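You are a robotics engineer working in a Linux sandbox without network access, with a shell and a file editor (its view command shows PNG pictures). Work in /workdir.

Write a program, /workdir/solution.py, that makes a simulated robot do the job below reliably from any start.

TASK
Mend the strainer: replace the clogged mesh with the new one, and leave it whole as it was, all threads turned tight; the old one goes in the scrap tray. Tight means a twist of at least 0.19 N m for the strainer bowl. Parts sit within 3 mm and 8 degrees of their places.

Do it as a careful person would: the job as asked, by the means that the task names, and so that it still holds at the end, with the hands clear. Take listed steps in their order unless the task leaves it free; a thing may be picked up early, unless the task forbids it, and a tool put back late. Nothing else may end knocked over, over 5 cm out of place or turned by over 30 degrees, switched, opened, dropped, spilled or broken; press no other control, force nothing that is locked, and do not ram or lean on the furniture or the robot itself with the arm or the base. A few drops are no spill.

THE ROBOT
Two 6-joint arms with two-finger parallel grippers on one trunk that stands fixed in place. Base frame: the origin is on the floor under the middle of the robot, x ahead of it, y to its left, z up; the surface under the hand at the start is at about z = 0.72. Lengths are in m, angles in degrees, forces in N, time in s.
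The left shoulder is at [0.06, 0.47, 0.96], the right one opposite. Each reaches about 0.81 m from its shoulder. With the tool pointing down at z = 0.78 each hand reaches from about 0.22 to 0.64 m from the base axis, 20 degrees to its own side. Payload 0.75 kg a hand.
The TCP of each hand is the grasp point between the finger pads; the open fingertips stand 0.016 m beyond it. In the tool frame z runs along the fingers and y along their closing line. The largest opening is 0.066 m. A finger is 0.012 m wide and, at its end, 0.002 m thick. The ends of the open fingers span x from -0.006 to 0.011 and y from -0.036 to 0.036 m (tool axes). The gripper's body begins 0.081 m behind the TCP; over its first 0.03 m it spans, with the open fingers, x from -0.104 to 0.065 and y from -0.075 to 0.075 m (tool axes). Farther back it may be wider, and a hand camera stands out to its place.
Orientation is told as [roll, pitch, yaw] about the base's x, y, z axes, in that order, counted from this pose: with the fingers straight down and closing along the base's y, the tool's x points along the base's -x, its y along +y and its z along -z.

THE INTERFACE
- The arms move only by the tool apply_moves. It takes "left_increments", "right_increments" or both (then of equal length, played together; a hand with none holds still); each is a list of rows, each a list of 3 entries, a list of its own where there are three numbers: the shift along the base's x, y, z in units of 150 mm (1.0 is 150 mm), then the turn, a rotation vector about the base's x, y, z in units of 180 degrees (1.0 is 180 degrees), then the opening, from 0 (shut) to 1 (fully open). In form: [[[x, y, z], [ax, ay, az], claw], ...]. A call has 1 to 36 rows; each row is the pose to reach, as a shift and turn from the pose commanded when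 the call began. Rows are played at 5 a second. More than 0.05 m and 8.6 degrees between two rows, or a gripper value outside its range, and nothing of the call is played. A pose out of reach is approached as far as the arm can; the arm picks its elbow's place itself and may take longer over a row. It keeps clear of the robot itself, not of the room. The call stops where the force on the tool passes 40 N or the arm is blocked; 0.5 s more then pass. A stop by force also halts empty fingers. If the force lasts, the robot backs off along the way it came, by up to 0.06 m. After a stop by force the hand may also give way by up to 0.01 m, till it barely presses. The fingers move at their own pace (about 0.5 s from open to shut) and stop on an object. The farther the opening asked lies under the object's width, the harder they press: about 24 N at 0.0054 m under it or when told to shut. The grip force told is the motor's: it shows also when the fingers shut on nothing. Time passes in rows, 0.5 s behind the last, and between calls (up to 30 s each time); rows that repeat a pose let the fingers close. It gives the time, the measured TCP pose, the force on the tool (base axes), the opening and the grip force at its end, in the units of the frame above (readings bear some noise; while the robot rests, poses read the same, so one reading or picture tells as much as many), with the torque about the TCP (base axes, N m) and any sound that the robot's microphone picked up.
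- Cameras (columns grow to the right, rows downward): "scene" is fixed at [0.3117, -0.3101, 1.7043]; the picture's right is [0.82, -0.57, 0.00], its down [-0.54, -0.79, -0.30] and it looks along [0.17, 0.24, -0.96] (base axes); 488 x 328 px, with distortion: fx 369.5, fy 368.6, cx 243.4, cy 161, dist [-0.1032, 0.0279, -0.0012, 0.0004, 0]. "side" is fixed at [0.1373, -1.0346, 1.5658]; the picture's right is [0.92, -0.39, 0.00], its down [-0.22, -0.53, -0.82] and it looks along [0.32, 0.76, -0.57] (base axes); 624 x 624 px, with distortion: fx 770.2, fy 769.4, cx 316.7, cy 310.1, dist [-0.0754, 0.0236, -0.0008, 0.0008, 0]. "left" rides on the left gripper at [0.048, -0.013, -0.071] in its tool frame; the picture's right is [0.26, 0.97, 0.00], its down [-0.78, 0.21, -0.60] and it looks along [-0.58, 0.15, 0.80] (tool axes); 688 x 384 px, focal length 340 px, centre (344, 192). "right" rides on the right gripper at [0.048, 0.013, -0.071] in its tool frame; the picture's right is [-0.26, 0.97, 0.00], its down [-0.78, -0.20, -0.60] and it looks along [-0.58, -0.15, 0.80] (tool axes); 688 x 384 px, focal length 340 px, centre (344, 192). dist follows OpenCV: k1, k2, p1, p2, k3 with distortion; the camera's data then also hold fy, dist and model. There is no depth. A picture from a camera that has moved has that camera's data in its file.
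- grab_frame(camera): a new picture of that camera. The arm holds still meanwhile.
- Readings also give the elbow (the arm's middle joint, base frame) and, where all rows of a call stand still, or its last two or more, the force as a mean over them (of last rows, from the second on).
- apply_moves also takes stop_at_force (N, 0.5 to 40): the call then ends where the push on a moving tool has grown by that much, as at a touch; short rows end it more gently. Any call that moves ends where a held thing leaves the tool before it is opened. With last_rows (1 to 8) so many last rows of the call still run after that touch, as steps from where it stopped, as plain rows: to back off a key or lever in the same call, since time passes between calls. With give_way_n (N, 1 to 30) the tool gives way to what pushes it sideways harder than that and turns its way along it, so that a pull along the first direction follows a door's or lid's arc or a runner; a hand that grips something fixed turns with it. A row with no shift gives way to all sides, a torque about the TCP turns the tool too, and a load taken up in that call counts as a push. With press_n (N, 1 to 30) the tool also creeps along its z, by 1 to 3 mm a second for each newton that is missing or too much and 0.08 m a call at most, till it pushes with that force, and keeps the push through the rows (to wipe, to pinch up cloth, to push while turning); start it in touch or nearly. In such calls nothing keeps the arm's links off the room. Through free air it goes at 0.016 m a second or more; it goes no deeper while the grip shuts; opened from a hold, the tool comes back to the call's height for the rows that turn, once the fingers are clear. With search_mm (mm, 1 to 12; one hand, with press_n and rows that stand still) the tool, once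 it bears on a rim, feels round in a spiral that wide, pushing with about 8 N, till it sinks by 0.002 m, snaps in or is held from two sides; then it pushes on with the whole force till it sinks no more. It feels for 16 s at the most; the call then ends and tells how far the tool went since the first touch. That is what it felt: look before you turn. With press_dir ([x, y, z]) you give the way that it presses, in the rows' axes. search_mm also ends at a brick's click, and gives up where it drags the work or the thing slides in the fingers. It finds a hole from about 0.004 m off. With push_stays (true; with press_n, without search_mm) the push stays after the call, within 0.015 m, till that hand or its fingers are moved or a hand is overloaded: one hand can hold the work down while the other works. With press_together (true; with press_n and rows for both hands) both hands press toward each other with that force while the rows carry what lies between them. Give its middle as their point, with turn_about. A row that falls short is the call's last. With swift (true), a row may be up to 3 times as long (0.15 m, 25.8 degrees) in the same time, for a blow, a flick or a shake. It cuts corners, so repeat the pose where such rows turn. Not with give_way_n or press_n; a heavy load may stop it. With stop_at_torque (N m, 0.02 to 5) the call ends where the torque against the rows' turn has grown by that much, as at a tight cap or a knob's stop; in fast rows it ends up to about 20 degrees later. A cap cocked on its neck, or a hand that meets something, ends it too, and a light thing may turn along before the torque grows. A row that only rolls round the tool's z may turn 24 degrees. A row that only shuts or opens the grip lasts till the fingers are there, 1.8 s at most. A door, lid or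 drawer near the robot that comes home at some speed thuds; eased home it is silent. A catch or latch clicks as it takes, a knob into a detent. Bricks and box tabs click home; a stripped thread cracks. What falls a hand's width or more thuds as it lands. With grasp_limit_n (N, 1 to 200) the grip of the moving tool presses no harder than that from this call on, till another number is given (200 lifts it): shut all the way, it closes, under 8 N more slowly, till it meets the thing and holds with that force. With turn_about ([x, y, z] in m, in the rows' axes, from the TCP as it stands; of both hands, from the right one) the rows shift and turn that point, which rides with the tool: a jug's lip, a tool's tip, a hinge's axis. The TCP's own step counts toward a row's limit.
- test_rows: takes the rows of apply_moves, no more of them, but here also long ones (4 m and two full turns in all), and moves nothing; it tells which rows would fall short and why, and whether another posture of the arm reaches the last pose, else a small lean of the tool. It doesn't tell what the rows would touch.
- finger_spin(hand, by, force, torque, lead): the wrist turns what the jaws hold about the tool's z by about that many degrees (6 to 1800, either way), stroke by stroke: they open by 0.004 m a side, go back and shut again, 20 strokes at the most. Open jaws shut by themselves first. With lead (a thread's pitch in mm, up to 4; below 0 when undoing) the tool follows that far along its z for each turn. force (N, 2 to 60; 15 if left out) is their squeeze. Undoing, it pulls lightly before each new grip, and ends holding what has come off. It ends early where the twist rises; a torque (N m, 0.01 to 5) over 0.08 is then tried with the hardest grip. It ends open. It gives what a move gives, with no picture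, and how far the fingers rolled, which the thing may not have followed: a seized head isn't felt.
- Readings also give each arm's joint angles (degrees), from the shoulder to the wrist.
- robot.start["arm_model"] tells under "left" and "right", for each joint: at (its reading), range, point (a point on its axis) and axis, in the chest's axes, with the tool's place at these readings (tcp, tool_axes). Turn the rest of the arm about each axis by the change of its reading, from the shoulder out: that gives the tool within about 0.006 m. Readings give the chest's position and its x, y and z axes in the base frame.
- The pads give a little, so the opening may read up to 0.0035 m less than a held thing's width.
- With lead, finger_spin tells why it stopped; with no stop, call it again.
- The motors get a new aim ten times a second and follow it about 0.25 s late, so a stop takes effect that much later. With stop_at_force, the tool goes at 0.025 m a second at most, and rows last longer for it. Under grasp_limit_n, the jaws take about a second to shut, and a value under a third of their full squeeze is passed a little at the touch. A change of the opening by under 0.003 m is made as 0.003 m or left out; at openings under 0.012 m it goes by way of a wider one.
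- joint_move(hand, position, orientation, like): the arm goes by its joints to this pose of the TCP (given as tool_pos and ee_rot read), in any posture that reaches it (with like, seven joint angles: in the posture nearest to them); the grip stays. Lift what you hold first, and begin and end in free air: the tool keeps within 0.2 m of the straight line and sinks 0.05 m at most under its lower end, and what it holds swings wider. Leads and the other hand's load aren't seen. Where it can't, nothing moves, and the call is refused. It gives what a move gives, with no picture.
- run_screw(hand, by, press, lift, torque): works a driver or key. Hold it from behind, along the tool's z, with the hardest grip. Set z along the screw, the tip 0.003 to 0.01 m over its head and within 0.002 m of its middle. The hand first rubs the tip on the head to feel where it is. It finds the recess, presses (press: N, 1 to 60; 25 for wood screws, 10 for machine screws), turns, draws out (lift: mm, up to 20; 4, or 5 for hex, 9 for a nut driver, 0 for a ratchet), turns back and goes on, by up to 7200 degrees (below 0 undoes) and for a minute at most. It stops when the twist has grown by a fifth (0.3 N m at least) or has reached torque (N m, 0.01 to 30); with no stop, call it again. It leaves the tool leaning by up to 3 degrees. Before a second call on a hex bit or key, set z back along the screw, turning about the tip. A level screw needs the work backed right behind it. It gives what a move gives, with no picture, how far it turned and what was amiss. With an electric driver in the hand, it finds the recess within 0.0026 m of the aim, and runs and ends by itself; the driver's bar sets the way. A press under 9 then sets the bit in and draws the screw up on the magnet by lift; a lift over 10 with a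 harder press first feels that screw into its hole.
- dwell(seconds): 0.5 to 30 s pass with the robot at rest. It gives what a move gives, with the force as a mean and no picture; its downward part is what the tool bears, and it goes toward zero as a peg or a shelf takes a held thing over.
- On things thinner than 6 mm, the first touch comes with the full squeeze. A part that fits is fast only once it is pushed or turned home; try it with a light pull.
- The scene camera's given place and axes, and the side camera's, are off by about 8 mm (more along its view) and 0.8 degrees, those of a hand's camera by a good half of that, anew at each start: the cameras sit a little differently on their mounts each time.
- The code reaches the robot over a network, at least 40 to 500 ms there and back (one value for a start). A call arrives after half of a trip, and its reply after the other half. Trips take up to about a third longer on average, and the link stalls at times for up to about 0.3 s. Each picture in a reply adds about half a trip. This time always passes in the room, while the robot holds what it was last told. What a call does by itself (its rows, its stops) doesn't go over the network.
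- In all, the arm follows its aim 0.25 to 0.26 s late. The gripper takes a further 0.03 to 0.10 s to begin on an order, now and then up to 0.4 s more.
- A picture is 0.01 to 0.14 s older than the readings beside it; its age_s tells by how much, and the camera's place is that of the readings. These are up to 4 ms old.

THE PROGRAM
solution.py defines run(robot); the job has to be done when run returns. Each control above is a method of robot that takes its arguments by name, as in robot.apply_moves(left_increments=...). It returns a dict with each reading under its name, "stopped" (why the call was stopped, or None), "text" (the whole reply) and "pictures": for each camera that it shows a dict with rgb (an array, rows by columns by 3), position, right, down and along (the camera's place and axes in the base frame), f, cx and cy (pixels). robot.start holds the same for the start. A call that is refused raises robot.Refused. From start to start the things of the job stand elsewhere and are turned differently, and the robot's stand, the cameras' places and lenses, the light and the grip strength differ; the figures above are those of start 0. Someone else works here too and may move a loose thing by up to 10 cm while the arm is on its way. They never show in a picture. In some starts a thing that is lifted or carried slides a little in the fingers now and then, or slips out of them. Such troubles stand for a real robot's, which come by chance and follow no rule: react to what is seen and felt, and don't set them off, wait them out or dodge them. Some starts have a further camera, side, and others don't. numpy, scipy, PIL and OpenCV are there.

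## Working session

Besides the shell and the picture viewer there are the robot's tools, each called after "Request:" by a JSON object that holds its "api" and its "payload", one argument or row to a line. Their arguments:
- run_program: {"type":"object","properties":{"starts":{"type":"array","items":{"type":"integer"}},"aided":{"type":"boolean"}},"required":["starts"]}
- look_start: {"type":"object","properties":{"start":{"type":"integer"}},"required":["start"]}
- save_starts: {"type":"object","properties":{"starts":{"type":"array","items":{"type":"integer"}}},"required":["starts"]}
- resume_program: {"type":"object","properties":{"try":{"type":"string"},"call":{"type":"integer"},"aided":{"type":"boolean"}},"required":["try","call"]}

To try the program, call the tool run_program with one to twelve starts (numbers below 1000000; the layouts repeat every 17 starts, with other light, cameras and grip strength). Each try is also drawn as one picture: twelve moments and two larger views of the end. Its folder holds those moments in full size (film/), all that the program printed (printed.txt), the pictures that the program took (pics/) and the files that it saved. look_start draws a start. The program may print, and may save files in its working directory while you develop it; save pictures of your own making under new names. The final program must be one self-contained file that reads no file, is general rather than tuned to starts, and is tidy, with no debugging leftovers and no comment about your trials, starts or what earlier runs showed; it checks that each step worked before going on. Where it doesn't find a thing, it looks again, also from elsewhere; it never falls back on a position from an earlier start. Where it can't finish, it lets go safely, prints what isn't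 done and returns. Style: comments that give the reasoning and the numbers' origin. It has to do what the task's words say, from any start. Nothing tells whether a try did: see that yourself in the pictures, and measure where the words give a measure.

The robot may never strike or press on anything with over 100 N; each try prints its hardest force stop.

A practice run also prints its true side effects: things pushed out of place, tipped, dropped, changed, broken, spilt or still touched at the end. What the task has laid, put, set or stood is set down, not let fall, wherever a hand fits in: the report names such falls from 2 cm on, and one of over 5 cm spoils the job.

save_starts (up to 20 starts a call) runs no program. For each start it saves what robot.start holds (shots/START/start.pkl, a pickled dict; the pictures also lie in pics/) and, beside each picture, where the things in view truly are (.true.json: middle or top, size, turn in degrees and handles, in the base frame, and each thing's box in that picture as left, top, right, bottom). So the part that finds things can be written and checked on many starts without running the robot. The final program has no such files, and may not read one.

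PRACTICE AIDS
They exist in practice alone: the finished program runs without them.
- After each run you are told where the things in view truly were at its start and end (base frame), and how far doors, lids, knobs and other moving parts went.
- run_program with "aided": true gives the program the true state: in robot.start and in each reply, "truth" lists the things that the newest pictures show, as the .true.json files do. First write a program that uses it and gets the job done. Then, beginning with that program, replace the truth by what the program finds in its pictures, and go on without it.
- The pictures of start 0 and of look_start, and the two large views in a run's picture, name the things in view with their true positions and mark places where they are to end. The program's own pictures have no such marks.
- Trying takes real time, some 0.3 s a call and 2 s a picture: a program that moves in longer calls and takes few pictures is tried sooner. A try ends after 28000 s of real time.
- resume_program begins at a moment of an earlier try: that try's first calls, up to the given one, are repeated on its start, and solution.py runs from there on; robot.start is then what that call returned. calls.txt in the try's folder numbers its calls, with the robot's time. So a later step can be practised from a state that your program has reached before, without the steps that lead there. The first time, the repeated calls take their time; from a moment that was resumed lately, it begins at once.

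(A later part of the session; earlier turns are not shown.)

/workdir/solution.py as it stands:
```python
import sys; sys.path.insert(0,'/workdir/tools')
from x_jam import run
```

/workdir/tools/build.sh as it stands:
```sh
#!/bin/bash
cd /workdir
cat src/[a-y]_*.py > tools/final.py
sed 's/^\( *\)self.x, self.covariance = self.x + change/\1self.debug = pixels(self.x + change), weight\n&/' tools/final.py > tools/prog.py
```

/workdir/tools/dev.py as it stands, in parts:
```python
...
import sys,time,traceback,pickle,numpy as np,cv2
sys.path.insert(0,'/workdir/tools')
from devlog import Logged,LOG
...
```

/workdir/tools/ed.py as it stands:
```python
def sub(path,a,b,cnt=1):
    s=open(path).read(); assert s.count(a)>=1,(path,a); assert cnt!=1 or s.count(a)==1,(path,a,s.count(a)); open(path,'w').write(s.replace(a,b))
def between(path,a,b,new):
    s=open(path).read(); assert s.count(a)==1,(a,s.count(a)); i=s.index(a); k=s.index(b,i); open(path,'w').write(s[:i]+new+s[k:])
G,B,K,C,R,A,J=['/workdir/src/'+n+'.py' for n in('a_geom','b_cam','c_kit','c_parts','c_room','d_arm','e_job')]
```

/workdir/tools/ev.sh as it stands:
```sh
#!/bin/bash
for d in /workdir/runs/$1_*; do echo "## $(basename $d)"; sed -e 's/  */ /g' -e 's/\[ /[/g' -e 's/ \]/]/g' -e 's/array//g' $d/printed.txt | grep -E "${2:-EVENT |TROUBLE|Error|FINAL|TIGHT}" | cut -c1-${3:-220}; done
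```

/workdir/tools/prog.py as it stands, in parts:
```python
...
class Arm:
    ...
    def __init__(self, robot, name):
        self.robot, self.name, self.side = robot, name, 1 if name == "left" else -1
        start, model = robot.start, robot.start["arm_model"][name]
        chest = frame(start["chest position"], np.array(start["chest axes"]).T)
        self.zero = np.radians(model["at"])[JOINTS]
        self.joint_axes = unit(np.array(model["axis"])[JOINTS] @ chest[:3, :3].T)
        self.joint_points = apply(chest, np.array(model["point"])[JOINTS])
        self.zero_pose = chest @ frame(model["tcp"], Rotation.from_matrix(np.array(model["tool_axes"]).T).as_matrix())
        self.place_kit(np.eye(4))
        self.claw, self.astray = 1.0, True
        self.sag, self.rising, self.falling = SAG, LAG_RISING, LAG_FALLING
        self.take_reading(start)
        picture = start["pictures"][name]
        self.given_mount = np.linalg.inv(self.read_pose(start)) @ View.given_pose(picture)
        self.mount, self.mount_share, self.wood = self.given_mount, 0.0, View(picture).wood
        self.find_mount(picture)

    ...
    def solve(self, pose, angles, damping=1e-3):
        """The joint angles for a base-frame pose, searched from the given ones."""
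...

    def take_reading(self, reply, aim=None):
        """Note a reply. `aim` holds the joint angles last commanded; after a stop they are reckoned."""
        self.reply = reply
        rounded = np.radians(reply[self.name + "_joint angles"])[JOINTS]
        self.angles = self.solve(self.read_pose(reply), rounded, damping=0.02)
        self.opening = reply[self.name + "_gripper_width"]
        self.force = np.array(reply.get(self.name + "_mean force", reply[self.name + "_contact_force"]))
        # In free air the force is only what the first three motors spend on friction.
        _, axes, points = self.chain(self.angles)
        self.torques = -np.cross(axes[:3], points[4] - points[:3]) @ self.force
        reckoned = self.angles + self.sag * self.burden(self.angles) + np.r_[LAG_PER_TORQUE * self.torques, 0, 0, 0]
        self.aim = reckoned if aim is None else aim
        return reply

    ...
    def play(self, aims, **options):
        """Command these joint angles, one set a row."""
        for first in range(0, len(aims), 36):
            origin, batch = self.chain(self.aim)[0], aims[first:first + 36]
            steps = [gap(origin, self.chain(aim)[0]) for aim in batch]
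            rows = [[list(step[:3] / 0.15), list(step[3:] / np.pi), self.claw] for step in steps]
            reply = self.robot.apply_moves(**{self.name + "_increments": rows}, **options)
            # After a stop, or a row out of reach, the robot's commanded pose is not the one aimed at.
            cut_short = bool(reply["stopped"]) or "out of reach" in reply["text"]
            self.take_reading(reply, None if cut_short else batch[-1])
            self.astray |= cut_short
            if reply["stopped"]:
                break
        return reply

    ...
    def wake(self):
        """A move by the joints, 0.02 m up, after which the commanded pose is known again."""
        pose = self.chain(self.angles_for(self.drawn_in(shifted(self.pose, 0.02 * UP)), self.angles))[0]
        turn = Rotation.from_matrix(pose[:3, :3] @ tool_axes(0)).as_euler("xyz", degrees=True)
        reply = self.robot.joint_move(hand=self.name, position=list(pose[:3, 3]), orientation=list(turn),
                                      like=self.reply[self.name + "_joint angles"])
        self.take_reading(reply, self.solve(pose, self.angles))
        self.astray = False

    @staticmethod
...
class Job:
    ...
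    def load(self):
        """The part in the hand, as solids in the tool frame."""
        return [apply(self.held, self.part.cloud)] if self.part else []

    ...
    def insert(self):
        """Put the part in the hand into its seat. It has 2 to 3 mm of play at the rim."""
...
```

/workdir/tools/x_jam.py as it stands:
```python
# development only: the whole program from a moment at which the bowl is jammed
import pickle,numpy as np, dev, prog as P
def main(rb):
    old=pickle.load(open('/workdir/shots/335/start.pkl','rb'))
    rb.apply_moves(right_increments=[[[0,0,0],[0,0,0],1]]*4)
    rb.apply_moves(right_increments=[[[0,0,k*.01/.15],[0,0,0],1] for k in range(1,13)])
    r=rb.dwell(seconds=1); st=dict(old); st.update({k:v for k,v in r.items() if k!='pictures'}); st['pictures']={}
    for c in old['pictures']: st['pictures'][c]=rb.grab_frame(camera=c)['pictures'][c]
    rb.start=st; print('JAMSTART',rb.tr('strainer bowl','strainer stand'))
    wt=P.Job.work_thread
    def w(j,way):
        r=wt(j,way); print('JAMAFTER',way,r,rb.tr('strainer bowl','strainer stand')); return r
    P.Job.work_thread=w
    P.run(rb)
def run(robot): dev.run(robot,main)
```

```bash
cd /workdir; cat > /tmp/e3.py <<'E'
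import sys; sys.path.insert(0,'/workdir/tools')
from ed import *
sub(A,'''        self.claw, self.astray = 1.0, True
''','''        self.claw = 1.0
        self.astray = 1.0       # how little is known of the commanded pose: 1 for nothing, 0 where it is sure
''')
sub(A,'''        self.take_reading(start)
''','''        self.take_reading(start, self.zero)
''')
sub(A,'''    def take_reading(self, reply, aim=None):
        """Note a reply. `aim` holds the joint angles last commanded; after a stop they are reckoned."""
''','''    def take_reading(self, reply, aim):
        """Note a reply. `aim` holds the joint angles last commanded, as far as they are known."""
''')
sub(A,'''        self.aim = reckoned if aim is None else aim
''','''        # Reckoned from that, the command is good to 5 mm; it is taken as the mean of all such readings.
        self.aim = aim + self.astray * (reckoned - aim)
        self.astray /= 1 + self.astray
''')
sub(A,'''            # After a stop, or a row out of reach, the robot's commanded pose is not the one aimed at.
            cut_short = bool(reply["stopped"]) or "out of reach" in reply["text"]
            self.take_reading(reply, None if cut_short else batch[-1])
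            self.astray |= cut_short
''','''            if reply["stopped"] or "out of reach" in reply["text"]:
                # The robot's commanded pose is not the one aimed at. The loads tell it once the arm rests.
                self.astray, reply = 1.0, dict(self.robot.dwell(seconds=1), stopped=reply["stopped"])
            self.take_reading(reply, batch[-1])
''')
sub(A,'''        self.take_reading(reply, self.solve(pose, self.angles))
        self.astray = False
''','''        self.astray = 0.0
        self.take_reading(reply, self.solve(pose, self.angles))
''')
E
python3 /tmp/e3.py; tools/build.sh; grep -n "astray\|take_reading" src/*.py tools/*.py | grep -v "final.py\|prog.py"; grep -c "out of reach" runs/04[4-7]*/printed.txt | grep -v ":0"; python3 - <<'E'
import pickle,glob
for d in sorted(glob.glob('/workdir/runs/04[0-9]*/log.pkl')):
    L=pickle.load(open(d,'rb')); n=[i for i,(k,kw,r) in enumerate(L) if 'out of reach' in r.get('text','')]; s=[i for i,(k,kw,r) in enumerate(L) if r.get('stopped')]
    if n or s: print(d,n,s)
E
```

```text
src/d_arm.py:40:        self.astray = 1.0       # how little is known of the commanded pose: 1 for nothing, 0 where it is sure
src/d_arm.py:42:        self.take_reading(start, self.zero)
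src/d_arm.py:129:    def take_reading(self, reply, aim):
src/d_arm.py:141:        self.aim = aim + self.astray * (reckoned - aim)
src/d_arm.py:142:        self.astray /= 1 + self.astray
src/d_arm.py:161:                self.astray, reply = 1.0, dict(self.robot.dwell(seconds=1), stopped=reply["stopped"])
src/d_arm.py:162:            self.take_reading(reply, batch[-1])
src/d_arm.py:192:        elif free and not self.astray:
src/d_arm.py:210:        self.astray = 0.0
src/d_arm.py:211:        self.take_reading(reply, self.solve(pose, self.angles))
src/e_job.py:82:        if arm.astray:
tools/lags.py:10:            n=kw['hand']; cmd[n]=P.frame(kw['position'],P.Rotation.from_euler('xyz',kw['orientation'],degrees=True).as_matrix()@P.tool_axes(0)); A[n].take_reading(r)
tools/lags.py:12:            n='left' if 'left_increments' in kw else 'right'; a=A[n]; q0=a.angles; a.take_reading(r); rs=kw[n+'_increments']
/workdir/runs/043_start145/log.pkl [12] []
/workdir/runs/044_start324/log.pkl [] [101]
```

Request:
{"api": "resume_program", "payload": {
  "try": "046_start335",
  "call": 117,
  "aided": true
}}

```text
start 335: the program ran to its end; ended at 1287 s after 408 calls; force stops 0; side effects: none; picture: runs/053_start335/film.png
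truly, at the start (base frame, m): new mesh middle [0.516, 0.119, 0.765], turned -72.0 degrees; mesh plug middle [0.463, -0.03, 0.852], turned -90.0 degrees; strainer bowl middle [0.463, -0.03, 0.831], turned -90.0 degrees; clogged mesh middle [0.463, -0.03, 0.815], turned -90.0 degrees; scrap tray top [0.533, -0.28, 0.736], turned -90.0 degrees; strainer stand middle [0.463, -0.03, 0.765], turned -90.0 degrees; strainer kit board middle [0.503, -0.03, 0.732], turned -90.0 degrees; scrap tray middle [0.533, -0.28, 0.744], turned -90.0 degrees
truly, at the end (base frame, m): new mesh middle [0.465, -0.028, 0.815], turned -85.0 degrees; mesh plug middle [0.465, -0.028, 0.852], turned 171.0 degrees; strainer bowl middle [0.464, -0.028, 0.831], turned -108.0 degrees; clogged mesh middle [0.534, -0.277, 0.769], turned -119.0 degrees; scrap tray top [0.534, -0.279, 0.736], turned -90.0 degrees; blue thermometer middle [0.598, 0.474, 0.743], turned -90.0 degrees; red thermometer middle [0.598, 0.546, 0.743], turned -90.0 degrees; blue valve cap middle [0.583, 0.615, 0.735], turned -90.0 degrees; square parts block middle [0.629, 0.51, 0.733], turned -90.0 degrees; scrap tray middle [0.534, -0.279, 0.744], turned -90.0 degrees; blue valve cap middle [0.583, 0.68, 0.735], turned -90.0 degrees; air vent middle [0.66, 0.474, 0.762], turned -90.0 degrees; air vent middle [0.66, 0.546, 0.762], turned -90.0 degrees; blue valve cap middle [0.648, 0.615, 0.735], turned -90.0 degrees
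```

```bash
cd /workdir; tools/ev.sh 053 'JAM|THREAD|STROKES|STOP|Trying|UNSOUND|PLAN|mended|Giving|CRASH' 200; grep -n -A8 "STOP" runs/053_start335/printed.txt | head -40 | cut -c1-200
```

```text
## 053_start335
JAMSTART {'strainer bowl': ([0.464, -0.029, 0.837], -89.0, 0), 'strainer stand': ([0.464, -0.029, 0.765], -90.0, 0)}
STROKES right lean 20 swing 60
 go c95 t534 turn_bowl [-0.7 1.5 852.2] miss [1.0 -2.0 1.8] F [-6.6 -10.4 -1.6] w 0.048 st 0.582 lag [0.1 -1.3 -0.7] STOP stopped in row 3 (right hand): the torque grew by the amount asked; the comman
THREAD 1 (False, np.False_) turned 840
JAMAFTER 1 (False, np.False_) {'strainer bowl': ([0.464, -0.029, 0.837], -91.0, 0), 'strainer stand': ([0.464, -0.029, 0.765], -90.0, 0)}
PLAN bowl right lean 18 roll -158 open 66 tilt 0 spot [2.0 -130.0 732.0]
PLAN plug right lean 18 roll -158 open 66 tilt 0 spot [-62.0 -130.0 732.0]
PLAN clogged mesh right lean 18 roll -158 open 66 tilt 0 spot [68.0 -248.0 736.0]
look#34 c158 bring right 0/7 UNSOUND chg [0.0 0.0 0.0] stand [-0.2 2.2] true [1.0 1.0] -90.0
PLAN new mesh left lean 24 roll 157 open 66 tilt 0 spot [-0.0 -0.9 782.0]
PLAN plug right lean 18 roll 156 open 66 tilt 0 spot [0.3 0.3 840.0]
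PLAN bowl right lean 18 roll -157 open 66 tilt 0 spot [-0.1 1.0 792.5]
STROKES right lean 20 swing 60
THREAD -1 (np.True_, np.True_) turned 1103
JAMAFTER -1 (np.True_, np.True_) {'strainer bowl': ([0.464, -0.028, 0.831], -108.0, 0), 'strainer stand': ([0.464, -0.028, 0.765], -90.0, 0)}
The strainer is mended.
80:    go c95 t534 turn_bowl [-0.7 1.5 852.2] miss [1.0 -2.0 1.8] F [-6.6 -10.4 -1.6] w 0.048 st 0.582 lag [0.1 -1.3 -0.7] STOP stopped in row 3 (right hand): the torque grew by the amount asked; the 
81-    go c97 t538 recover [-0.1 -0.4 893.9] miss [-0.7 -1.2 -3.1] F [-0.1 1.7 -0.2] w 0.066 st 0.585 lag [-0.2 -1.7 -0.4] 
82-look#21 c98 work_thread right 44/44 ok chg [0.5 0.0 0.2] stand [-0.3 1.0] true [1.0 1.0] -90.0
83-  track bowl True 0.49 at [-2.1 1.6 835.9] tilt 0 err [-3.1 0.6 -1.1] truetilt 0
84-THREAD 1 (False, np.False_) turned 840
85-JAMAFTER 1 (False, np.False_) {'strainer bowl': ([0.464, -0.029, 0.837], -91.0, 0), 'strainer stand': ([0.464, -0.029, 0.765], -90.0, 0)}
86-PLAN bowl right lean 18 roll -158 open 66 tilt 0 spot [2.0 -130.0 732.0]
87-    go c99 t542 travel [-0.3 -1.5 929.4] miss [-0.4 -1.1 -9.5] F [-0.3 0.6 -3.6] w 0.066 st 0.593 lag [-0.1 -2.5 -0.6] 
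88-    go c102 t551 travel [-4.1 -3.3 907.9] miss [0.6 -0.8 0.2] F [1.3 1.2 -0.5] w 0.066 st 0.561 lag [-0.1 -1.7 -0.1] 
```

```bash
cd /workdir; cp tools/wrapper.txt solution.py; cp -r src old/src_ctx10a
```

```text
(no output)
```

Request:
{"api": "run_program", "payload": {
  "starts": [332,335,343,344,345,346,347,348,349,350,351,352],
  "aided": true
}}

```text
start 332: the program ran to its end; ended at 1242 s after 487 calls; force stops 0; side effects: none; picture: runs/054_start332/film.png
truly, at the start (base frame, m): new mesh middle [0.449, 0.17, 0.765], turned 36.0 degrees; mesh plug middle [0.463, -0.03, 0.852], turned -90.0 degrees; strainer bowl middle [0.463, -0.03, 0.831], turned -90.0 degrees; clogged mesh middle [0.463, -0.03, 0.815], turned -90.0 degrees; scrap tray top [0.533, -0.28, 0.736], turned -90.0 degrees; strainer stand middle [0.463, -0.03, 0.765], turned -90.0 degrees; scrap tray middle [0.533, -0.28, 0.744], turned -90.0 degrees; strainer kit board middle [0.503, -0.03, 0.732], turned -90.0 degrees
truly, at the end (base frame, m): new mesh middle [0.463, -0.03, 0.815], turned 33.0 degrees; mesh plug middle [0.463, -0.029, 0.852], turned 165.0 degrees; strainer bowl middle [0.462, -0.03, 0.831], turned 119.0 degrees; clogged mesh middle [0.533, -0.279, 0.769], turned -118.0 degrees; scrap tray top [0.533, -0.28, 0.736], turned -90.0 degrees; blue thermometer middle [0.598, 0.474, 0.743], turned -90.0 degrees; red thermometer middle [0.598, 0.546, 0.743], turned -90.0 degrees; blue valve cap middle [0.583, 0.615, 0.735], turned -90.0 degrees; scrap tray middle [0.533, -0.28, 0.744], turned -90.0 degrees; square parts block middle [0.629, 0.51, 0.733], turned -90.0 degrees; blue valve cap middle [0.583, 0.68, 0.735], turned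 -90.0 degrees; air vent middle [0.66, 0.474, 0.762], turned -90.0 degrees; air vent middle [0.66, 0.546, 0.762], turned -90.0 degrees; blue valve cap middle [0.648, 0.615, 0.735], turned -90.0 degrees

start 335: the program ran to its end; ended at 1119 s after 461 calls; force stops 0; side effects: none; picture: runs/054_start335/film.png
truly, at the start (base frame, m): new mesh middle [0.516, 0.119, 0.765], turned -72.0 degrees; mesh plug middle [0.463, -0.03, 0.852], turned -90.0 degrees; strainer bowl middle [0.463, -0.03, 0.831], turned -90.0 degrees; clogged mesh middle [0.463, -0.03, 0.815], turned -90.0 degrees; scrap tray top [0.533, -0.28, 0.736], turned -90.0 degrees; strainer stand middle [0.463, -0.03, 0.765], turned -90.0 degrees; strainer kit board middle [0.503, -0.03, 0.732], turned -90.0 degrees; scrap tray middle [0.533, -0.28, 0.744], turned -90.0 degrees
truly, at the end (base frame, m): new mesh middle [0.464, -0.029, 0.815], turned -85.0 degrees; mesh plug middle [0.464, -0.029, 0.852], turned 171.0 degrees; strainer bowl middle [0.463, -0.03, 0.831], turned -24.0 degrees; clogged mesh middle [0.533, -0.277, 0.769], turned -118.0 degrees; scrap tray top [0.533, -0.28, 0.736], turned -90.0 degrees; blue thermometer middle [0.598, 0.474, 0.743], turned -90.0 degrees; red thermometer middle [0.598, 0.546, 0.743], turned -90.0 degrees; blue valve cap middle [0.583, 0.615, 0.735], turned -90.0 degrees; square parts block middle [0.629, 0.51, 0.733], turned -90.0 degrees; scrap tray middle [0.533, -0.28, 0.744], turned -90.0 degrees; blue valve cap middle [0.583, 0.68, 0.735], turned -90.0 degrees; air vent middle [0.66, 0.474, 0.762], turned -90.0 degrees; air vent middle [0.66, 0.546, 0.762], turned -90.0 degrees; blue valve cap middle [0.648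, 0.615, 0.735], turned -90.0 degrees

start 343: the program ran to its end; ended at 922 s after 336 calls; force stops 0; side effects: none; picture: runs/054_start343/film.png
truly, at the start (base frame, m): new mesh middle [0.495, 0.131, 0.765], turned -26.0 degrees; mesh plug middle [0.413, -0.13, 0.852], turned -90.0 degrees; strainer bowl middle [0.413, -0.13, 0.831], turned -90.0 degrees; clogged mesh middle [0.413, -0.13, 0.815], turned -90.0 degrees; scrap tray top [0.483, -0.38, 0.736], turned -90.0 degrees; strainer stand middle [0.413, -0.13, 0.765], turned -90.0 degrees; strainer kit board middle [0.453, -0.13, 0.732], turned -90.0 degrees; scrap tray middle [0.483, -0.38, 0.744], turned -90.0 degrees; blue thermometer middle [0.548, 0.374, 0.743], turned -90.0 degrees
truly, at the end (base frame, m): new mesh middle [0.413, -0.13, 0.815], turned -40.0 degrees; mesh plug middle [0.413, -0.13, 0.852], turned -89.0 degrees; strainer bowl middle [0.413, -0.13, 0.831], turned -31.0 degrees; clogged mesh middle [0.483, -0.381, 0.769], turned -122.0 degrees; scrap tray top [0.483, -0.38, 0.736], turned -90.0 degrees; scrap tray middle [0.483, -0.38, 0.744], turned -90.0 degrees; blue valve cap middle [0.533, 0.515, 0.735], turned -90.0 degrees; red thermometer middle [0.548, 0.446, 0.743], turned -90.0 degrees; blue valve cap middle [0.533, 0.58, 0.735], turned -90.0 degrees; blue thermometer middle [0.548, 0.374, 0.743], turned -90.0 degrees; air vent middle [0.61, 0.446, 0.762], turned -90.0 degrees; blue valve cap middle [0.598, 0.515, 0.735], turned -90.0 degrees; square parts block middle [0.579, 0.41, 0.733], turned -90.0 degrees; blue valve cap middle [0.598, 0.58, 0.735], turned -90.0 degrees; air vent middle [0.61, 0.374, 0.762], turned -90.0 degrees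; red handle middle [0.661, 0.555, 0.73], turned -94.0 degrees

start 344: the program ran to its end; ended at 1071 s after 421 calls; force stops 0; side effects: none; picture: runs/054_start344/film.png
truly, at the start (base frame, m): new mesh middle [0.428, 0.204, 0.765], turned 177.0 degrees; mesh plug middle [0.413, -0.03, 0.852], turned -90.0 degrees; strainer bowl middle [0.413, -0.03, 0.831], turned -90.0 degrees; clogged mesh middle [0.413, -0.03, 0.815], turned -90.0 degrees; scrap tray top [0.483, -0.28, 0.736], turned -90.0 degrees; scrap tray middle [0.483, -0.28, 0.744], turned -90.0 degrees; strainer stand middle [0.413, -0.03, 0.765], turned -90.0 degrees; strainer kit board middle [0.453, -0.03, 0.732], turned -90.0 degrees
truly, at the end (base frame, m): new mesh middle [0.413, -0.03, 0.815], turned 155.0 degrees; mesh plug middle [0.413, -0.03, 0.852], turned 2.0 degrees; strainer bowl middle [0.414, -0.03, 0.831], turned 165.0 degrees; clogged mesh middle [0.483, -0.277, 0.769], turned -117.0 degrees; scrap tray top [0.483, -0.28, 0.736], turned -90.0 degrees; blue thermometer middle [0.548, 0.474, 0.743], turned -90.0 degrees; red thermometer middle [0.548, 0.546, 0.743], turned -90.0 degrees; blue valve cap middle [0.533, 0.615, 0.735], turned -90.0 degrees; square parts block middle [0.579, 0.51, 0.733], turned -90.0 degrees; air vent middle [0.61, 0.474, 0.762], turned -90.0 degrees; scrap tray middle [0.483, -0.28, 0.744], turned -90.0 degrees; air vent middle [0.61, 0.546, 0.762], turned -90.0 degrees; blue valve cap middle [0.533, 0.68, 0.735], turned -90.0 degrees; blue valve cap middle [0.598, 0.615, 0.735], turned -90.0 degrees; blue valve cap middle [0.598, 0.68, 0.735], turned -90.0 degrees

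start 345: the program ran to its end; ended at 1003 s after 363 calls; force stops 0; side effects: none; picture: runs/054_start345/film.png
truly, at the start (base frame, m): new mesh middle [0.447, 0.204, 0.765], turned -56.0 degrees; mesh plug middle [0.463, -0.08, 0.852], turned -90.0 degrees; strainer bowl middle [0.463, -0.08, 0.831], turned -90.0 degrees; clogged mesh middle [0.463, -0.08, 0.815], turned -90.0 degrees; scrap tray top [0.533, -0.33, 0.736], turned -90.0 degrees; strainer stand middle [0.463, -0.08, 0.765], turned -90.0 degrees; strainer kit board middle [0.503, -0.08, 0.732], turned -90.0 degrees; scrap tray middle [0.533, -0.33, 0.744], turned -90.0 degrees
truly, at the end (base frame, m): new mesh middle [0.463, -0.08, 0.815], turned -83.0 degrees; mesh plug middle [0.463, -0.08, 0.852], turned -160.0 degrees; strainer bowl middle [0.463, -0.08, 0.831], turned -10.0 degrees; clogged mesh middle [0.532, -0.327, 0.769], turned -126.0 degrees; scrap tray top [0.533, -0.33, 0.736], turned -90.0 degrees; scrap tray middle [0.533, -0.33, 0.744], turned -90.0 degrees; red thermometer middle [0.598, 0.496, 0.743], turned -90.0 degrees; blue valve cap middle [0.583, 0.565, 0.735], turned -90.0 degrees; blue thermometer middle [0.598, 0.424, 0.743], turned -90.0 degrees; blue valve cap middle [0.583, 0.63, 0.735], turned -90.0 degrees; square parts block middle [0.629, 0.46, 0.733], turned -90.0 degrees; air vent middle [0.66, 0.496, 0.762], turned -90.0 degrees; air vent middle [0.66, 0.424, 0.762], turned -90.0 degrees; blue valve cap middle [0.648, 0.565, 0.735], turned -90.0 degrees; blue valve cap middle [0.648, 0.63, 0.735], turned -90.0 degrees

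start 346: the program ran to its end; ended at 974 s after 363 calls; force stops 0; side effects: none; picture: runs/054_start346/film.png
truly, at the start (base frame, m): new mesh middle [0.525, 0.216, 0.765], turned 73.0 degrees; mesh plug middle [0.463, -0.08, 0.852], turned -90.0 degrees; strainer bowl middle [0.463, -0.08, 0.831], turned -90.0 degrees; clogged mesh middle [0.463, -0.08, 0.815], turned -90.0 degrees; scrap tray top [0.533, -0.33, 0.736], turned -90.0 degrees; strainer stand middle [0.463, -0.08, 0.765], turned -90.0 degrees; strainer kit board middle [0.503, -0.08, 0.732], turned -90.0 degrees; scrap tray middle [0.533, -0.33, 0.744], turned -90.0 degrees
truly, at the end (base frame, m): new mesh middle [0.464, -0.08, 0.815], turned 47.0 degrees; mesh plug middle [0.463, -0.079, 0.852], turned 40.0 degrees; strainer bowl middle [0.463, -0.08, 0.831], turned -63.0 degrees; clogged mesh middle [0.533, -0.327, 0.769], turned -118.0 degrees; scrap tray top [0.534, -0.33, 0.736], turned -90.0 degrees; scrap tray middle [0.534, -0.33, 0.744], turned -90.0 degrees; red thermometer middle [0.598, 0.496, 0.743], turned -90.0 degrees; blue valve cap middle [0.583, 0.565, 0.735], turned -90.0 degrees; blue thermometer middle [0.598, 0.424, 0.743], turned -90.0 degrees; blue valve cap middle [0.583, 0.63, 0.735], turned -90.0 degrees; square parts block middle [0.629, 0.46, 0.733], turned -90.0 degrees; air vent middle [0.66, 0.496, 0.762], turned -90.0 degrees; air vent middle [0.66, 0.424, 0.762], turned -90.0 degrees; blue valve cap middle [0.648, 0.565, 0.735], turned -90.0 degrees; blue valve cap middle [0.648, 0.63, 0.735], turned -90.0 degrees

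start 347: the program ran to its end; ended at 1012 s after 356 calls; force stops 0; side effects: none; picture: runs/054_start347/film.png
truly, at the start (base frame, m): new mesh middle [0.438, 0.099, 0.765], turned -122.0 degrees; mesh plug middle [0.413, -0.13, 0.852], turned -90.0 degrees; strainer bowl middle [0.413, -0.13, 0.831], turned -90.0 degrees; clogged mesh middle [0.413, -0.13, 0.815], turned -90.0 degrees; scrap tray top [0.483, -0.38, 0.736], turned -90.0 degrees; strainer stand middle [0.413, -0.13, 0.765], turned -90.0 degrees; strainer kit board middle [0.453, -0.13, 0.732], turned -90.0 degrees; scrap tray middle [0.483, -0.38, 0.744], turned -90.0 degrees
truly, at the end (base frame, m): new mesh middle [0.414, -0.13, 0.815], turned -137.0 degrees; mesh plug middle [0.414, -0.13, 0.852], turned -95.0 degrees; strainer bowl middle [0.413, -0.13, 0.831], turned -53.0 degrees; clogged mesh middle [0.482, -0.377, 0.769], turned -123.0 degrees; scrap tray top [0.483, -0.38, 0.736], turned -90.0 degrees; scrap tray middle [0.483, -0.38, 0.744], turned -90.0 degrees; blue valve cap middle [0.533, 0.515, 0.735], turned -90.0 degrees; red thermometer middle [0.548, 0.446, 0.743], turned -90.0 degrees; blue valve cap middle [0.533, 0.58, 0.735], turned -90.0 degrees; blue thermometer middle [0.548, 0.374, 0.743], turned -90.0 degrees; air vent middle [0.61, 0.446, 0.762], turned -90.0 degrees; blue valve cap middle [0.598, 0.515, 0.735], turned -90.0 degrees; square parts block middle [0.579, 0.41, 0.733], turned -90.0 degrees; blue valve cap middle [0.598, 0.58, 0.735], turned -90.0 degrees; air vent middle [0.61, 0.374, 0.762], turned -90.0 degrees; red handle middle [0.661, 0.555, 0.73], turned -94.0 degrees

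start 348: the program ran to its end; ended at 1143 s after 385 calls; force stops 0; side effects: none; picture: runs/054_start348/film.png
truly, at the start (base frame, m): new mesh middle [0.431, 0.089, 0.765], turned 29.0 degrees; mesh plug middle [0.413, -0.03, 0.852], turned -90.0 degrees; strainer bowl middle [0.413, -0.03, 0.831], turned -90.0 degrees; clogged mesh middle [0.413, -0.03, 0.815], turned -90.0 degrees; scrap tray top [0.483, -0.28, 0.736], turned -90.0 degrees; strainer stand middle [0.413, -0.03, 0.765], turned -90.0 degrees; scrap tray middle [0.483, -0.28, 0.744], turned -90.0 degrees; strainer kit board middle [0.453, -0.03, 0.732], turned -90.0 degrees; leaflet middle [0.741, -0.104, 0.853], turned -84.0 degrees
truly, at the end (base frame, m): new mesh middle [0.413, -0.031, 0.815], turned 26.0 degrees; mesh plug middle [0.414, -0.031, 0.852], turned -162.0 degrees; strainer bowl middle [0.413, -0.031, 0.831], turned -66.0 degrees; clogged mesh middle [0.482, -0.278, 0.769], turned -118.0 degrees; scrap tray top [0.484, -0.28, 0.736], turned -90.0 degrees; blue thermometer middle [0.548, 0.474, 0.743], turned -90.0 degrees; red thermometer middle [0.548, 0.546, 0.743], turned -90.0 degrees; blue valve cap middle [0.533, 0.615, 0.735], turned -90.0 degrees; square parts block middle [0.579, 0.51, 0.733], turned -90.0 degrees; air vent middle [0.61, 0.474, 0.762], turned -90.0 degrees; air vent middle [0.61, 0.546, 0.762], turned -90.0 degrees; scrap tray middle [0.484, -0.28, 0.744], turned -90.0 degrees; blue valve cap middle [0.533, 0.68, 0.735], turned -90.0 degrees; blue valve cap middle [0.598, 0.615, 0.735], turned -90.0 degrees

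start 349: the program ran to its end; ended at 1147 s after 452 calls; force stops 0; side effects: none; picture: runs/054_start349/film.png
truly, at the start (base frame, m): new mesh middle [0.449, 0.17, 0.765], turned 36.0 degrees; mesh plug middle [0.463, -0.03, 0.852], turned -90.0 degrees; strainer bowl middle [0.463, -0.03, 0.831], turned -90.0 degrees; clogged mesh middle [0.463, -0.03, 0.815], turned -90.0 degrees; scrap tray top [0.533, -0.28, 0.736], turned -90.0 degrees; strainer stand middle [0.463, -0.03, 0.765], turned -90.0 degrees; strainer kit board middle [0.503, -0.03, 0.732], turned -90.0 degrees; scrap tray middle [0.533, -0.28, 0.744], turned -90.0 degrees
truly, at the end (base frame, m): new mesh middle [0.465, -0.028, 0.815], turned 23.0 degrees; mesh plug middle [0.465, -0.028, 0.852], turned 172.0 degrees; strainer bowl middle [0.464, -0.028, 0.831], turned 151.0 degrees; clogged mesh middle [0.534, -0.276, 0.769], turned -117.0 degrees; scrap tray top [0.534, -0.279, 0.736], turned -90.0 degrees; blue thermometer middle [0.598, 0.474, 0.743], turned -90.0 degrees; red thermometer middle [0.598, 0.546, 0.743], turned -90.0 degrees; blue valve cap middle [0.583, 0.615, 0.735], turned -90.0 degrees; scrap tray middle [0.534, -0.279, 0.744], turned -90.0 degrees; square parts block middle [0.629, 0.51, 0.733], turned -90.0 degrees; air vent middle [0.66, 0.474, 0.762], turned -90.0 degrees; air vent middle [0.66, 0.546, 0.762], turned -90.0 degrees

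start 350: the program ran to its end; ended at 930 s after 345 calls; force stops 0; side effects: none; picture: runs/054_start350/film.png
truly, at the start (base frame, m): new mesh middle [0.547, 0.312, 0.765], turned -143.0 degrees; mesh plug middle [0.463, 0.07, 0.852], turned -90.0 degrees; strainer bowl middle [0.463, 0.07, 0.831], turned -90.0 degrees; clogged mesh middle [0.463, 0.07, 0.815], turned -90.0 degrees; scrap tray top [0.533, -0.18, 0.736], turned -90.0 degrees; strainer stand middle [0.463, 0.07, 0.765], turned -90.0 degrees; scrap tray middle [0.533, -0.18, 0.744], turned -90.0 degrees; strainer kit board middle [0.503, 0.07, 0.732], turned -90.0 degrees
truly, at the end (base frame, m): new mesh middle [0.463, 0.07, 0.815], turned -169.0 degrees; mesh plug middle [0.463, 0.07, 0.852], turned 175.0 degrees; strainer bowl middle [0.463, 0.07, 0.831], turned -27.0 degrees; clogged mesh middle [0.537, -0.177, 0.769], turned -112.0 degrees; scrap tray top [0.533, -0.18, 0.736], turned -90.0 degrees; blue thermometer middle [0.598, 0.574, 0.743], turned -90.0 degrees; red thermometer middle [0.598, 0.646, 0.743], turned -90.0 degrees; air vent middle [0.66, 0.574, 0.762], turned -90.0 degrees; square parts block middle [0.629, 0.61, 0.733], turned -90.0 degrees; blue valve cap middle [0.583, 0.715, 0.735], turned -90.0 degrees; air vent middle [0.66, 0.646, 0.762], turned -90.0 degrees

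start 351: the program ran to its end; ended at 1123 s after 380 calls; force stops 0; side effects: none; picture: runs/054_start351/film.png
truly, at the start (base frame, m): new mesh middle [0.464, 0.237, 0.765], turned 158.0 degrees; mesh plug middle [0.413, -0.03, 0.852], turned -90.0 degrees; strainer bowl middle [0.413, -0.03, 0.831], turned -90.0 degrees; clogged mesh middle [0.413, -0.03, 0.815], turned -90.0 degrees; scrap tray top [0.483, -0.28, 0.736], turned -90.0 degrees; scrap tray middle [0.483, -0.28, 0.744], turned -90.0 degrees; strainer stand middle [0.413, -0.03, 0.765], turned -90.0 degrees; strainer kit board middle [0.453, -0.03, 0.732], turned -90.0 degrees
truly, at the end (base frame, m): new mesh middle [0.413, -0.03, 0.815], turned 133.0 degrees; mesh plug middle [0.413, -0.03, 0.852], turned -161.0 degrees; strainer bowl middle [0.413, -0.03, 0.831], turned -27.0 degrees; clogged mesh middle [0.482, -0.278, 0.769], turned -119.0 degrees; scrap tray top [0.483, -0.28, 0.736], turned -90.0 degrees; blue thermometer middle [0.548, 0.474, 0.743], turned -90.0 degrees; red thermometer middle [0.548, 0.546, 0.743], turned -90.0 degrees; blue valve cap middle [0.533, 0.615, 0.735], turned -90.0 degrees; square parts block middle [0.579, 0.51, 0.733], turned -90.0 degrees; air vent middle [0.61, 0.474, 0.762], turned -90.0 degrees; scrap tray middle [0.483, -0.28, 0.744], turned -90.0 degrees; air vent middle [0.61, 0.546, 0.762], turned -90.0 degrees; blue valve cap middle [0.533, 0.68, 0.735], turned -90.0 degrees; blue valve cap middle [0.598, 0.615, 0.735], turned -90.0 degrees; blue valve cap middle [0.598, 0.68, 0.735], turned -90.0 degrees

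start 352: the program ran to its end; ended at 1140 s after 441 calls; force stops 0; side effects: none; picture: runs/054_start352/film.png
truly, at the start (base frame, m): new mesh middle [0.516, 0.119, 0.765], turned -72.0 degrees; mesh plug middle [0.463, -0.03, 0.852], turned -90.0 degrees; strainer bowl middle [0.463, -0.03, 0.831], turned -90.0 degrees; clogged mesh middle [0.463, -0.03, 0.815], turned -90.0 degrees; scrap tray top [0.533, -0.28, 0.736], turned -90.0 degrees; strainer stand middle [0.463, -0.03, 0.765], turned -90.0 degrees; strainer kit board middle [0.503, -0.03, 0.732], turned -90.0 degrees; scrap tray middle [0.533, -0.28, 0.744], turned -90.0 degrees
truly, at the end (base frame, m): new mesh middle [0.463, -0.03, 0.815], turned -85.0 degrees; mesh plug middle [0.463, -0.03, 0.852], turned 179.0 degrees; strainer bowl middle [0.463, -0.03, 0.831], turned 137.0 degrees; clogged mesh middle [0.533, -0.278, 0.769], turned -120.0 degrees; scrap tray top [0.533, -0.28, 0.736], turned -90.0 degrees; blue thermometer middle [0.598, 0.474, 0.743], turned -90.0 degrees; red thermometer middle [0.598, 0.546, 0.743], turned -90.0 degrees; blue valve cap middle [0.583, 0.615, 0.735], turned -90.0 degrees; scrap tray middle [0.533, -0.28, 0.744], turned -90.0 degrees; square parts block middle [0.629, 0.51, 0.733], turned -90.0 degrees; blue valve cap middle [0.583, 0.68, 0.735], turned -90.0 degrees; air vent middle [0.66, 0.474, 0.762], turned -90.0 degrees; air vent middle [0.66, 0.546, 0.762], turned -90.0 degrees; blue valve cap middle [0.648, 0.615, 0.735], turned -90.0 degrees
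```

```bash
cd /workdir; tools/ev.sh 054 'THREAD|STOP|Trying|mended|Giving|CRASH|SLID|MOVED' 170; for d in runs/054_*; do echo $d $(grep -c UNSOUND $d/printed.txt) $(grep twist $d/printed.txt | tail -8 | awk '{print $2}'); done
```

```text
## 054_start332
THREAD 1 (False, np.False_) turned 1320
 go c152 t402 take [-2.7 -4.4 939.2] miss [-0.2 -0.5 -4.7] F [-3.9 -4.0 -1.8] w 0.0 st 0.576 lag [0.1 -1.4 -0.7] STOP stopped in row 11 (right hand): the held thing left 
Trying again: the bowl slipped out of the fingers.
THREAD -1 (np.True_, np.True_) turned 1086
The strainer is mended.
## 054_start335
 go c136 t342 turn_bowl [-0.6 0.9 853.3] miss [0.4 -1.2 1.4] F [-4.3 -7.1 0.0] w 0.048 st 0.582 lag [0.2 -0.8 -0.8] STOP stopped in row 3 (right hand): the torque grew by
THREAD 1 (False, np.False_) turned 1320
THREAD -1 (np.True_, np.True_) turned 1138
The strainer is mended.
## 054_start343
THREAD 1 (False, np.False_) turned 1500
THREAD -1 (np.True_, np.True_) turned 1081
The strainer is mended.
## 054_start344
THREAD 1 (False, np.False_) turned 1500
THREAD -1 (np.True_, np.True_) turned 1255
The strainer is mended.
## 054_start345
THREAD 1 (False, np.False_) turned 1500
 feel bowl SLID 9.1 share 0.81 at [-72.2 -223.7 785.0] tilt 90 err [0.8 3.3 2.0] truetilt 89
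THREAD -1 (np.True_, np.True_) turned 1090
The strainer is mended.
## 054_start346
THREAD 1 (False, np.False_) turned 1500
THREAD -1 (np.True_, np.True_) turned 1115
The strainer is mended.
## 054_start347
THREAD 1 (False, np.False_) turned 1500
Trying again: the plug is not where it was.
THREAD -1 (np.True_, np.True_) turned 1104
The strainer is mended.
## 054_start348
THREAD 1 (False, np.False_) turned 1500
THREAD -1 (np.True_, np.True_) turned 1126
The strainer is mended.
## 054_start349
THREAD 1 (False, np.False_) turned 1320
THREAD -1 (np.True_, np.True_) turned 1084
The strainer is mended.
## 054_start350
THREAD 1 (False, np.False_) turned 1500
THREAD -1 (np.True_, np.True_) turned 1081
The strainer is mended.
## 054_start351
THREAD 1 (False, np.False_) turned 1500
THREAD -1 (np.True_, np.True_) turned 1087
The strainer is mended.
## 054_start352
THREAD 1 (False, np.False_) turned 1320
THREAD -1 (np.True_, np.True_) turned 1098
The strainer is mended.
runs/054_start332 2 0.22 0.29 0.35 0.28 0.30 0.26 0.34 0.53
runs/054_start335 1 0.13 0.14 0.16 0.19 0.16 0.14 0.23 0.45
runs/054_start343 1 0.24 0.23 0.23 0.37 0.39 0.38 0.36 0.36
runs/054_start344 0 0.09 0.17 0.30 0.28 0.36 0.32 0.34 0.59
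runs/054_start345 2 0.26 0.26 0.30 0.34 0.37 0.33 0.39 0.41
runs/054_start346 0 0.27 0.34 0.23 0.33 0.34 0.37 0.40 0.54
runs/054_start347 9 0.22 0.23 0.22 0.29 0.33 0.37 0.33 0.30
runs/054_start348 0 0.29 0.31 0.33 0.34 0.35 0.35 0.37 0.72
runs/054_start349 1 0.19 0.36 0.32 0.28 0.29 0.29 0.31 0.47
runs/054_start350 1 0.26 0.23 0.30 0.33 0.38 0.34 0.37 0.52
runs/054_start351 0 0.21 0.23 0.36 0.31 0.38 0.30 0.35 0.57
runs/054_start352 1 0.13 0.21 0.18 0.16 0.26 0.30 0.24 0.48
```

```bash
cd /workdir; tools/ev.sh 054_start34[57] 'x' >/dev/null; grep -E "PLAN|feel bowl|track bowl|search|FOUND|Trying" runs/054_start345/printed.txt | cut -c1-170 | head -40; echo; grep -E "UNSOUND|Trying|FOUND" runs/054_start347/printed.txt | cut -c1-170; echo; grep -A14 "STOP" runs/054_start332/printed.txt | cut -c1-170
```

```text
  search new mesh merit 0.80 at [-16.4 284.1 764.8] tilt 0 err [-0.4 0.1 -0.2] truetilt 0
  FOUND new mesh at [-15.7 283.9 763.5] tilt 0 err [0.3 -0.1 -1.5] truetilt 0
  track bowl True 0.75 at [-3.0 -0.4 836.2] tilt 0 err [-3.0 -0.4 -0.8] truetilt 0
PLAN bowl right lean 0 roll -160 open 66 tilt 0 spot [2.0 -130.0 732.0]
  track bowl True 0.85 at [-0.3 0.9 836.1] tilt 0 err [-0.3 0.9 -0.9] truetilt 0
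  feel bowl slid 0.6 share 0.55 at [-0.9 0.3 922.1] tilt 1 err [-0.9 0.3 -0.9] truetilt 0
  feel bowl slid 0.3 share 0.62 at [6.3 -129.1 842.3] tilt 0 err [0.3 -0.1 -0.7] truetilt 0
  track bowl True 0.85 at [4.1 -129.0 776.3] tilt 0 err [1.1 1.0 0.3] truetilt 0
PLAN plug right lean 0 roll -160 open 66 tilt 0 spot [66.0 -130.0 732.0]
  search bowl merit 0.49 at [-181.8 39.9 768.0] tilt 0 err [-184.8 169.9 -8.0] truetilt 0
PLAN clogged mesh right lean 0 roll -160 open 66 tilt 0 spot [68.0 -248.0 736.0]
PLAN new mesh left lean 42 roll 152 open 66 tilt 0 spot [-0.5 0.6 782.0]
PLAN plug right lean 0 roll 160 open 66 tilt 0 spot [-0.5 0.9 840.0]
  search bowl merit 0.39 at [-188.9 -41.9 764.0] tilt 0 err [-120.9 186.1 7.0] truetilt 90
  track bowl False 0.06 at [4.1 -129.0 776.3] tilt 0 err [72.1 99.0 19.3] truetilt 90
  search bowl merit 0.67 at [-70.1 -229.6 753.1] tilt 83 err [-2.1 -1.6 -3.9] truetilt 90
  FOUND bowl at [-68.1 -223.6 750.1] tilt 98 err [-0.1 4.4 -6.9] truetilt 90
PLAN bowl right lean 48 roll -137 open 66 tilt 0 spot [-46.0 -194.0 732.0]
  track bowl True 0.67 at [-67.0 -221.0 749.5] tilt 90 err [1.0 7.0 -7.5] truetilt 90
  feel bowl SLID 9.1 share 0.81 at [-72.2 -223.7 785.0] tilt 90 err [0.8 3.3 2.0] truetilt 89
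  feel bowl slid 0.2 share 0.79 at [-48.6 -195.6 797.0] tilt 1 err [-0.6 2.4 -4.0] truetilt 1
  track bowl True 0.37 at [-48.4 -196.6 773.8] tilt 0 err [-1.4 0.4 -2.2] truetilt 0
PLAN bowl right lean 0 roll -160 open 66 tilt 0 spot [-0.4 1.1 792.5]
  track bowl True 0.93 at [-46.7 -195.5 776.8] tilt 0 err [0.3 1.5 0.8] truetilt 0
  feel bowl slid 0.8 share 0.64 at [-44.2 -195.0 808.0] tilt 1 err [0.8 1.0 0.0] truetilt 0
  feel bowl slid 0.8 share 0.71 at [-14.7 -57.9 914.4] tilt 0 err [0.3 2.1 0.4] truetilt 1
  feel bowl slid 0.8 share 0.52 at [-0.7 -0.3 928.1] tilt 0 err [-0.7 1.7 -0.9] truetilt 1
  feel bowl slid 0.0 share 0.35 at [-1.1 -0.0 846.2] tilt 0 err [-1.1 1.0 1.2] truetilt 1
  feel bowl slid 0.0 share 0.37 at [-0.3 1.7 837.5] tilt 0 err [-0.3 1.7 0.5] truetilt 0
  track bowl True 0.77 at [0.4 2.0 836.1] tilt 0 err [0.4 2.0 -0.9] truetilt 0
  track bowl True 0.75 at [-2.3 -0.5 830.2] tilt 0 err [-2.3 -0.5 -0.8] truetilt 0

  FOUND new mesh at [25.3 228.9 765.8] tilt 0 err [0.3 -0.1 0.8] truetilt 0
look#9 c40 turn_bowl right 0/6 UNSOUND chg [0.0 0.0 0.0] stand [-0.6 0.5] true [-0.0 0.0] -90.0
look#11 c52 turn_bowl right 0/6 UNSOUND chg [0.0 0.0 0.0] stand [-0.5 0.6] true [-0.0 0.0] -90.0
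look#13 c63 turn_bowl right 0/7 UNSOUND chg [0.0 0.0 0.0] stand [-0.4 0.6] true [-0.0 0.0] -90.0
look#15 c75 turn_bowl right 0/7 UNSOUND chg [0.0 0.0 0.0] stand [-0.3 0.6] true [-0.0 0.0] -90.0
look#17 c85 turn_bowl right 8/8 UNSOUND chg [0.0 0.0 0.0] stand [-0.3 -0.0] true [-0.0 0.0] -90.0
Trying again: the plug is not where it was.
  FOUND plug at [105.5 -60.7 745.3] tilt 0 err [-0.5 1.3 1.3] truetilt 0
look#63 c267 turn_bowl right 0/6 UNSOUND chg [0.0 0.0 0.0] stand [-0.4 0.5] true [-0.0 0.0] -90.0
look#65 c280 turn_bowl right 0/7 UNSOUND chg [0.0 0.0 0.0] stand [-0.4 0.4] true [-0.0 0.0] -90.0
look#67 c293 turn_bowl right 0/5 UNSOUND chg [0.0 0.0 0.0] stand [-0.4 0.4] true [-0.0 0.0] -90.0
look#69 c303 turn_bowl right 0/6 UNSOUND chg [0.0 0.0 0.0] stand [-0.3 0.4] true [-0.0 0.0] -90.0

    go c152 t402 take [-2.7 -4.4 939.2] miss [-0.2 -0.5 -4.7] F [-3.9 -4.0 -1.8] w 0.0 st 0.576 lag [0.1 -1.4 -0.7] STOP stopped in row 11 (right hand): the held thing le
Trying again: the bowl slipped out of the fingers.
    go c154 t406 recover [-5.7 -7.9 974.7] miss [-0.5 -0.2 -5.3] F [5.2 7.1 1.3] w 0.0659 st 0.585 lag [-0.0 -2.0 -0.4] 
    go c156 t411 travel [-22.9 -26.3 960.5] miss [-0.8 0.9 1.2] F [2.7 3.6 1.9] w 0.0659 st 0.497 lag [0.0 -1.5 -0.0] 
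look#32 c157 survey right 220/220 ok chg [-1.2 0.1 0.0] stand [-1.4 0.3] true [0.0 0.0] -90.0
PLAN bowl right lean 12 roll 158 open 66 tilt 0 spot [2.0 -130.0 732.0]
    go c160 t433 travel [-6.2 -2.8 910.8] miss [-1.6 0.6 -0.7] F [-6.7 -7.0 -3.6] w 0.0659 st 0.569 lag [-0.0 -1.6 -0.5] 
look#33 c161 approach right 88/88 ok chg [0.4 0.5 0.6] stand [-1.4 0.0] true [0.0 0.0] -90.0
  track bowl True 0.86 at [-1.2 -0.1 836.5] tilt 0 err [-1.2 -0.1 -0.5] truetilt 0
    go c162 t438 approach [-5.3 -2.2 851.5] miss [-0.5 -0.5 -0.9] F [1.5 0.7 -0.8] w 0.0659 st 0.556 lag [0.1 -1.6 -0.3] 
    go c163 t439 settle [-5.3 -2.2 851.5] miss [-0.2 -0.0 -0.5] F [1.2 1.1 -0.7] w 0.0659 st 0.556 lag [-0.0 -1.6 -0.2] 
  shut 0.049
    go c165 t443 take [-5.9 -2.1 865.1] miss [-0.6 -0.4 -1.9] F [-3.5 -2.9 -2.4] w 0.049 st 0.558 lag [-0.1 -1.7 -0.4] 
    go c166 t447 take [-5.9 -2.1 939.2] miss [-0.9 -0.3 -2.9] F [3.8 4.0 0.6] w 0.0489 st 0.576 lag [-0.0 -1.7 -0.5] 
look#34 c167 take right 23/23 ok chg [-0.2 0.5 -0.1] stand [-1.4 0.0] true [-1.0 0.0] -90.0sed: can't read /workdir/runs/054_start34[57]_*/printed.txt: No such file or directory
```

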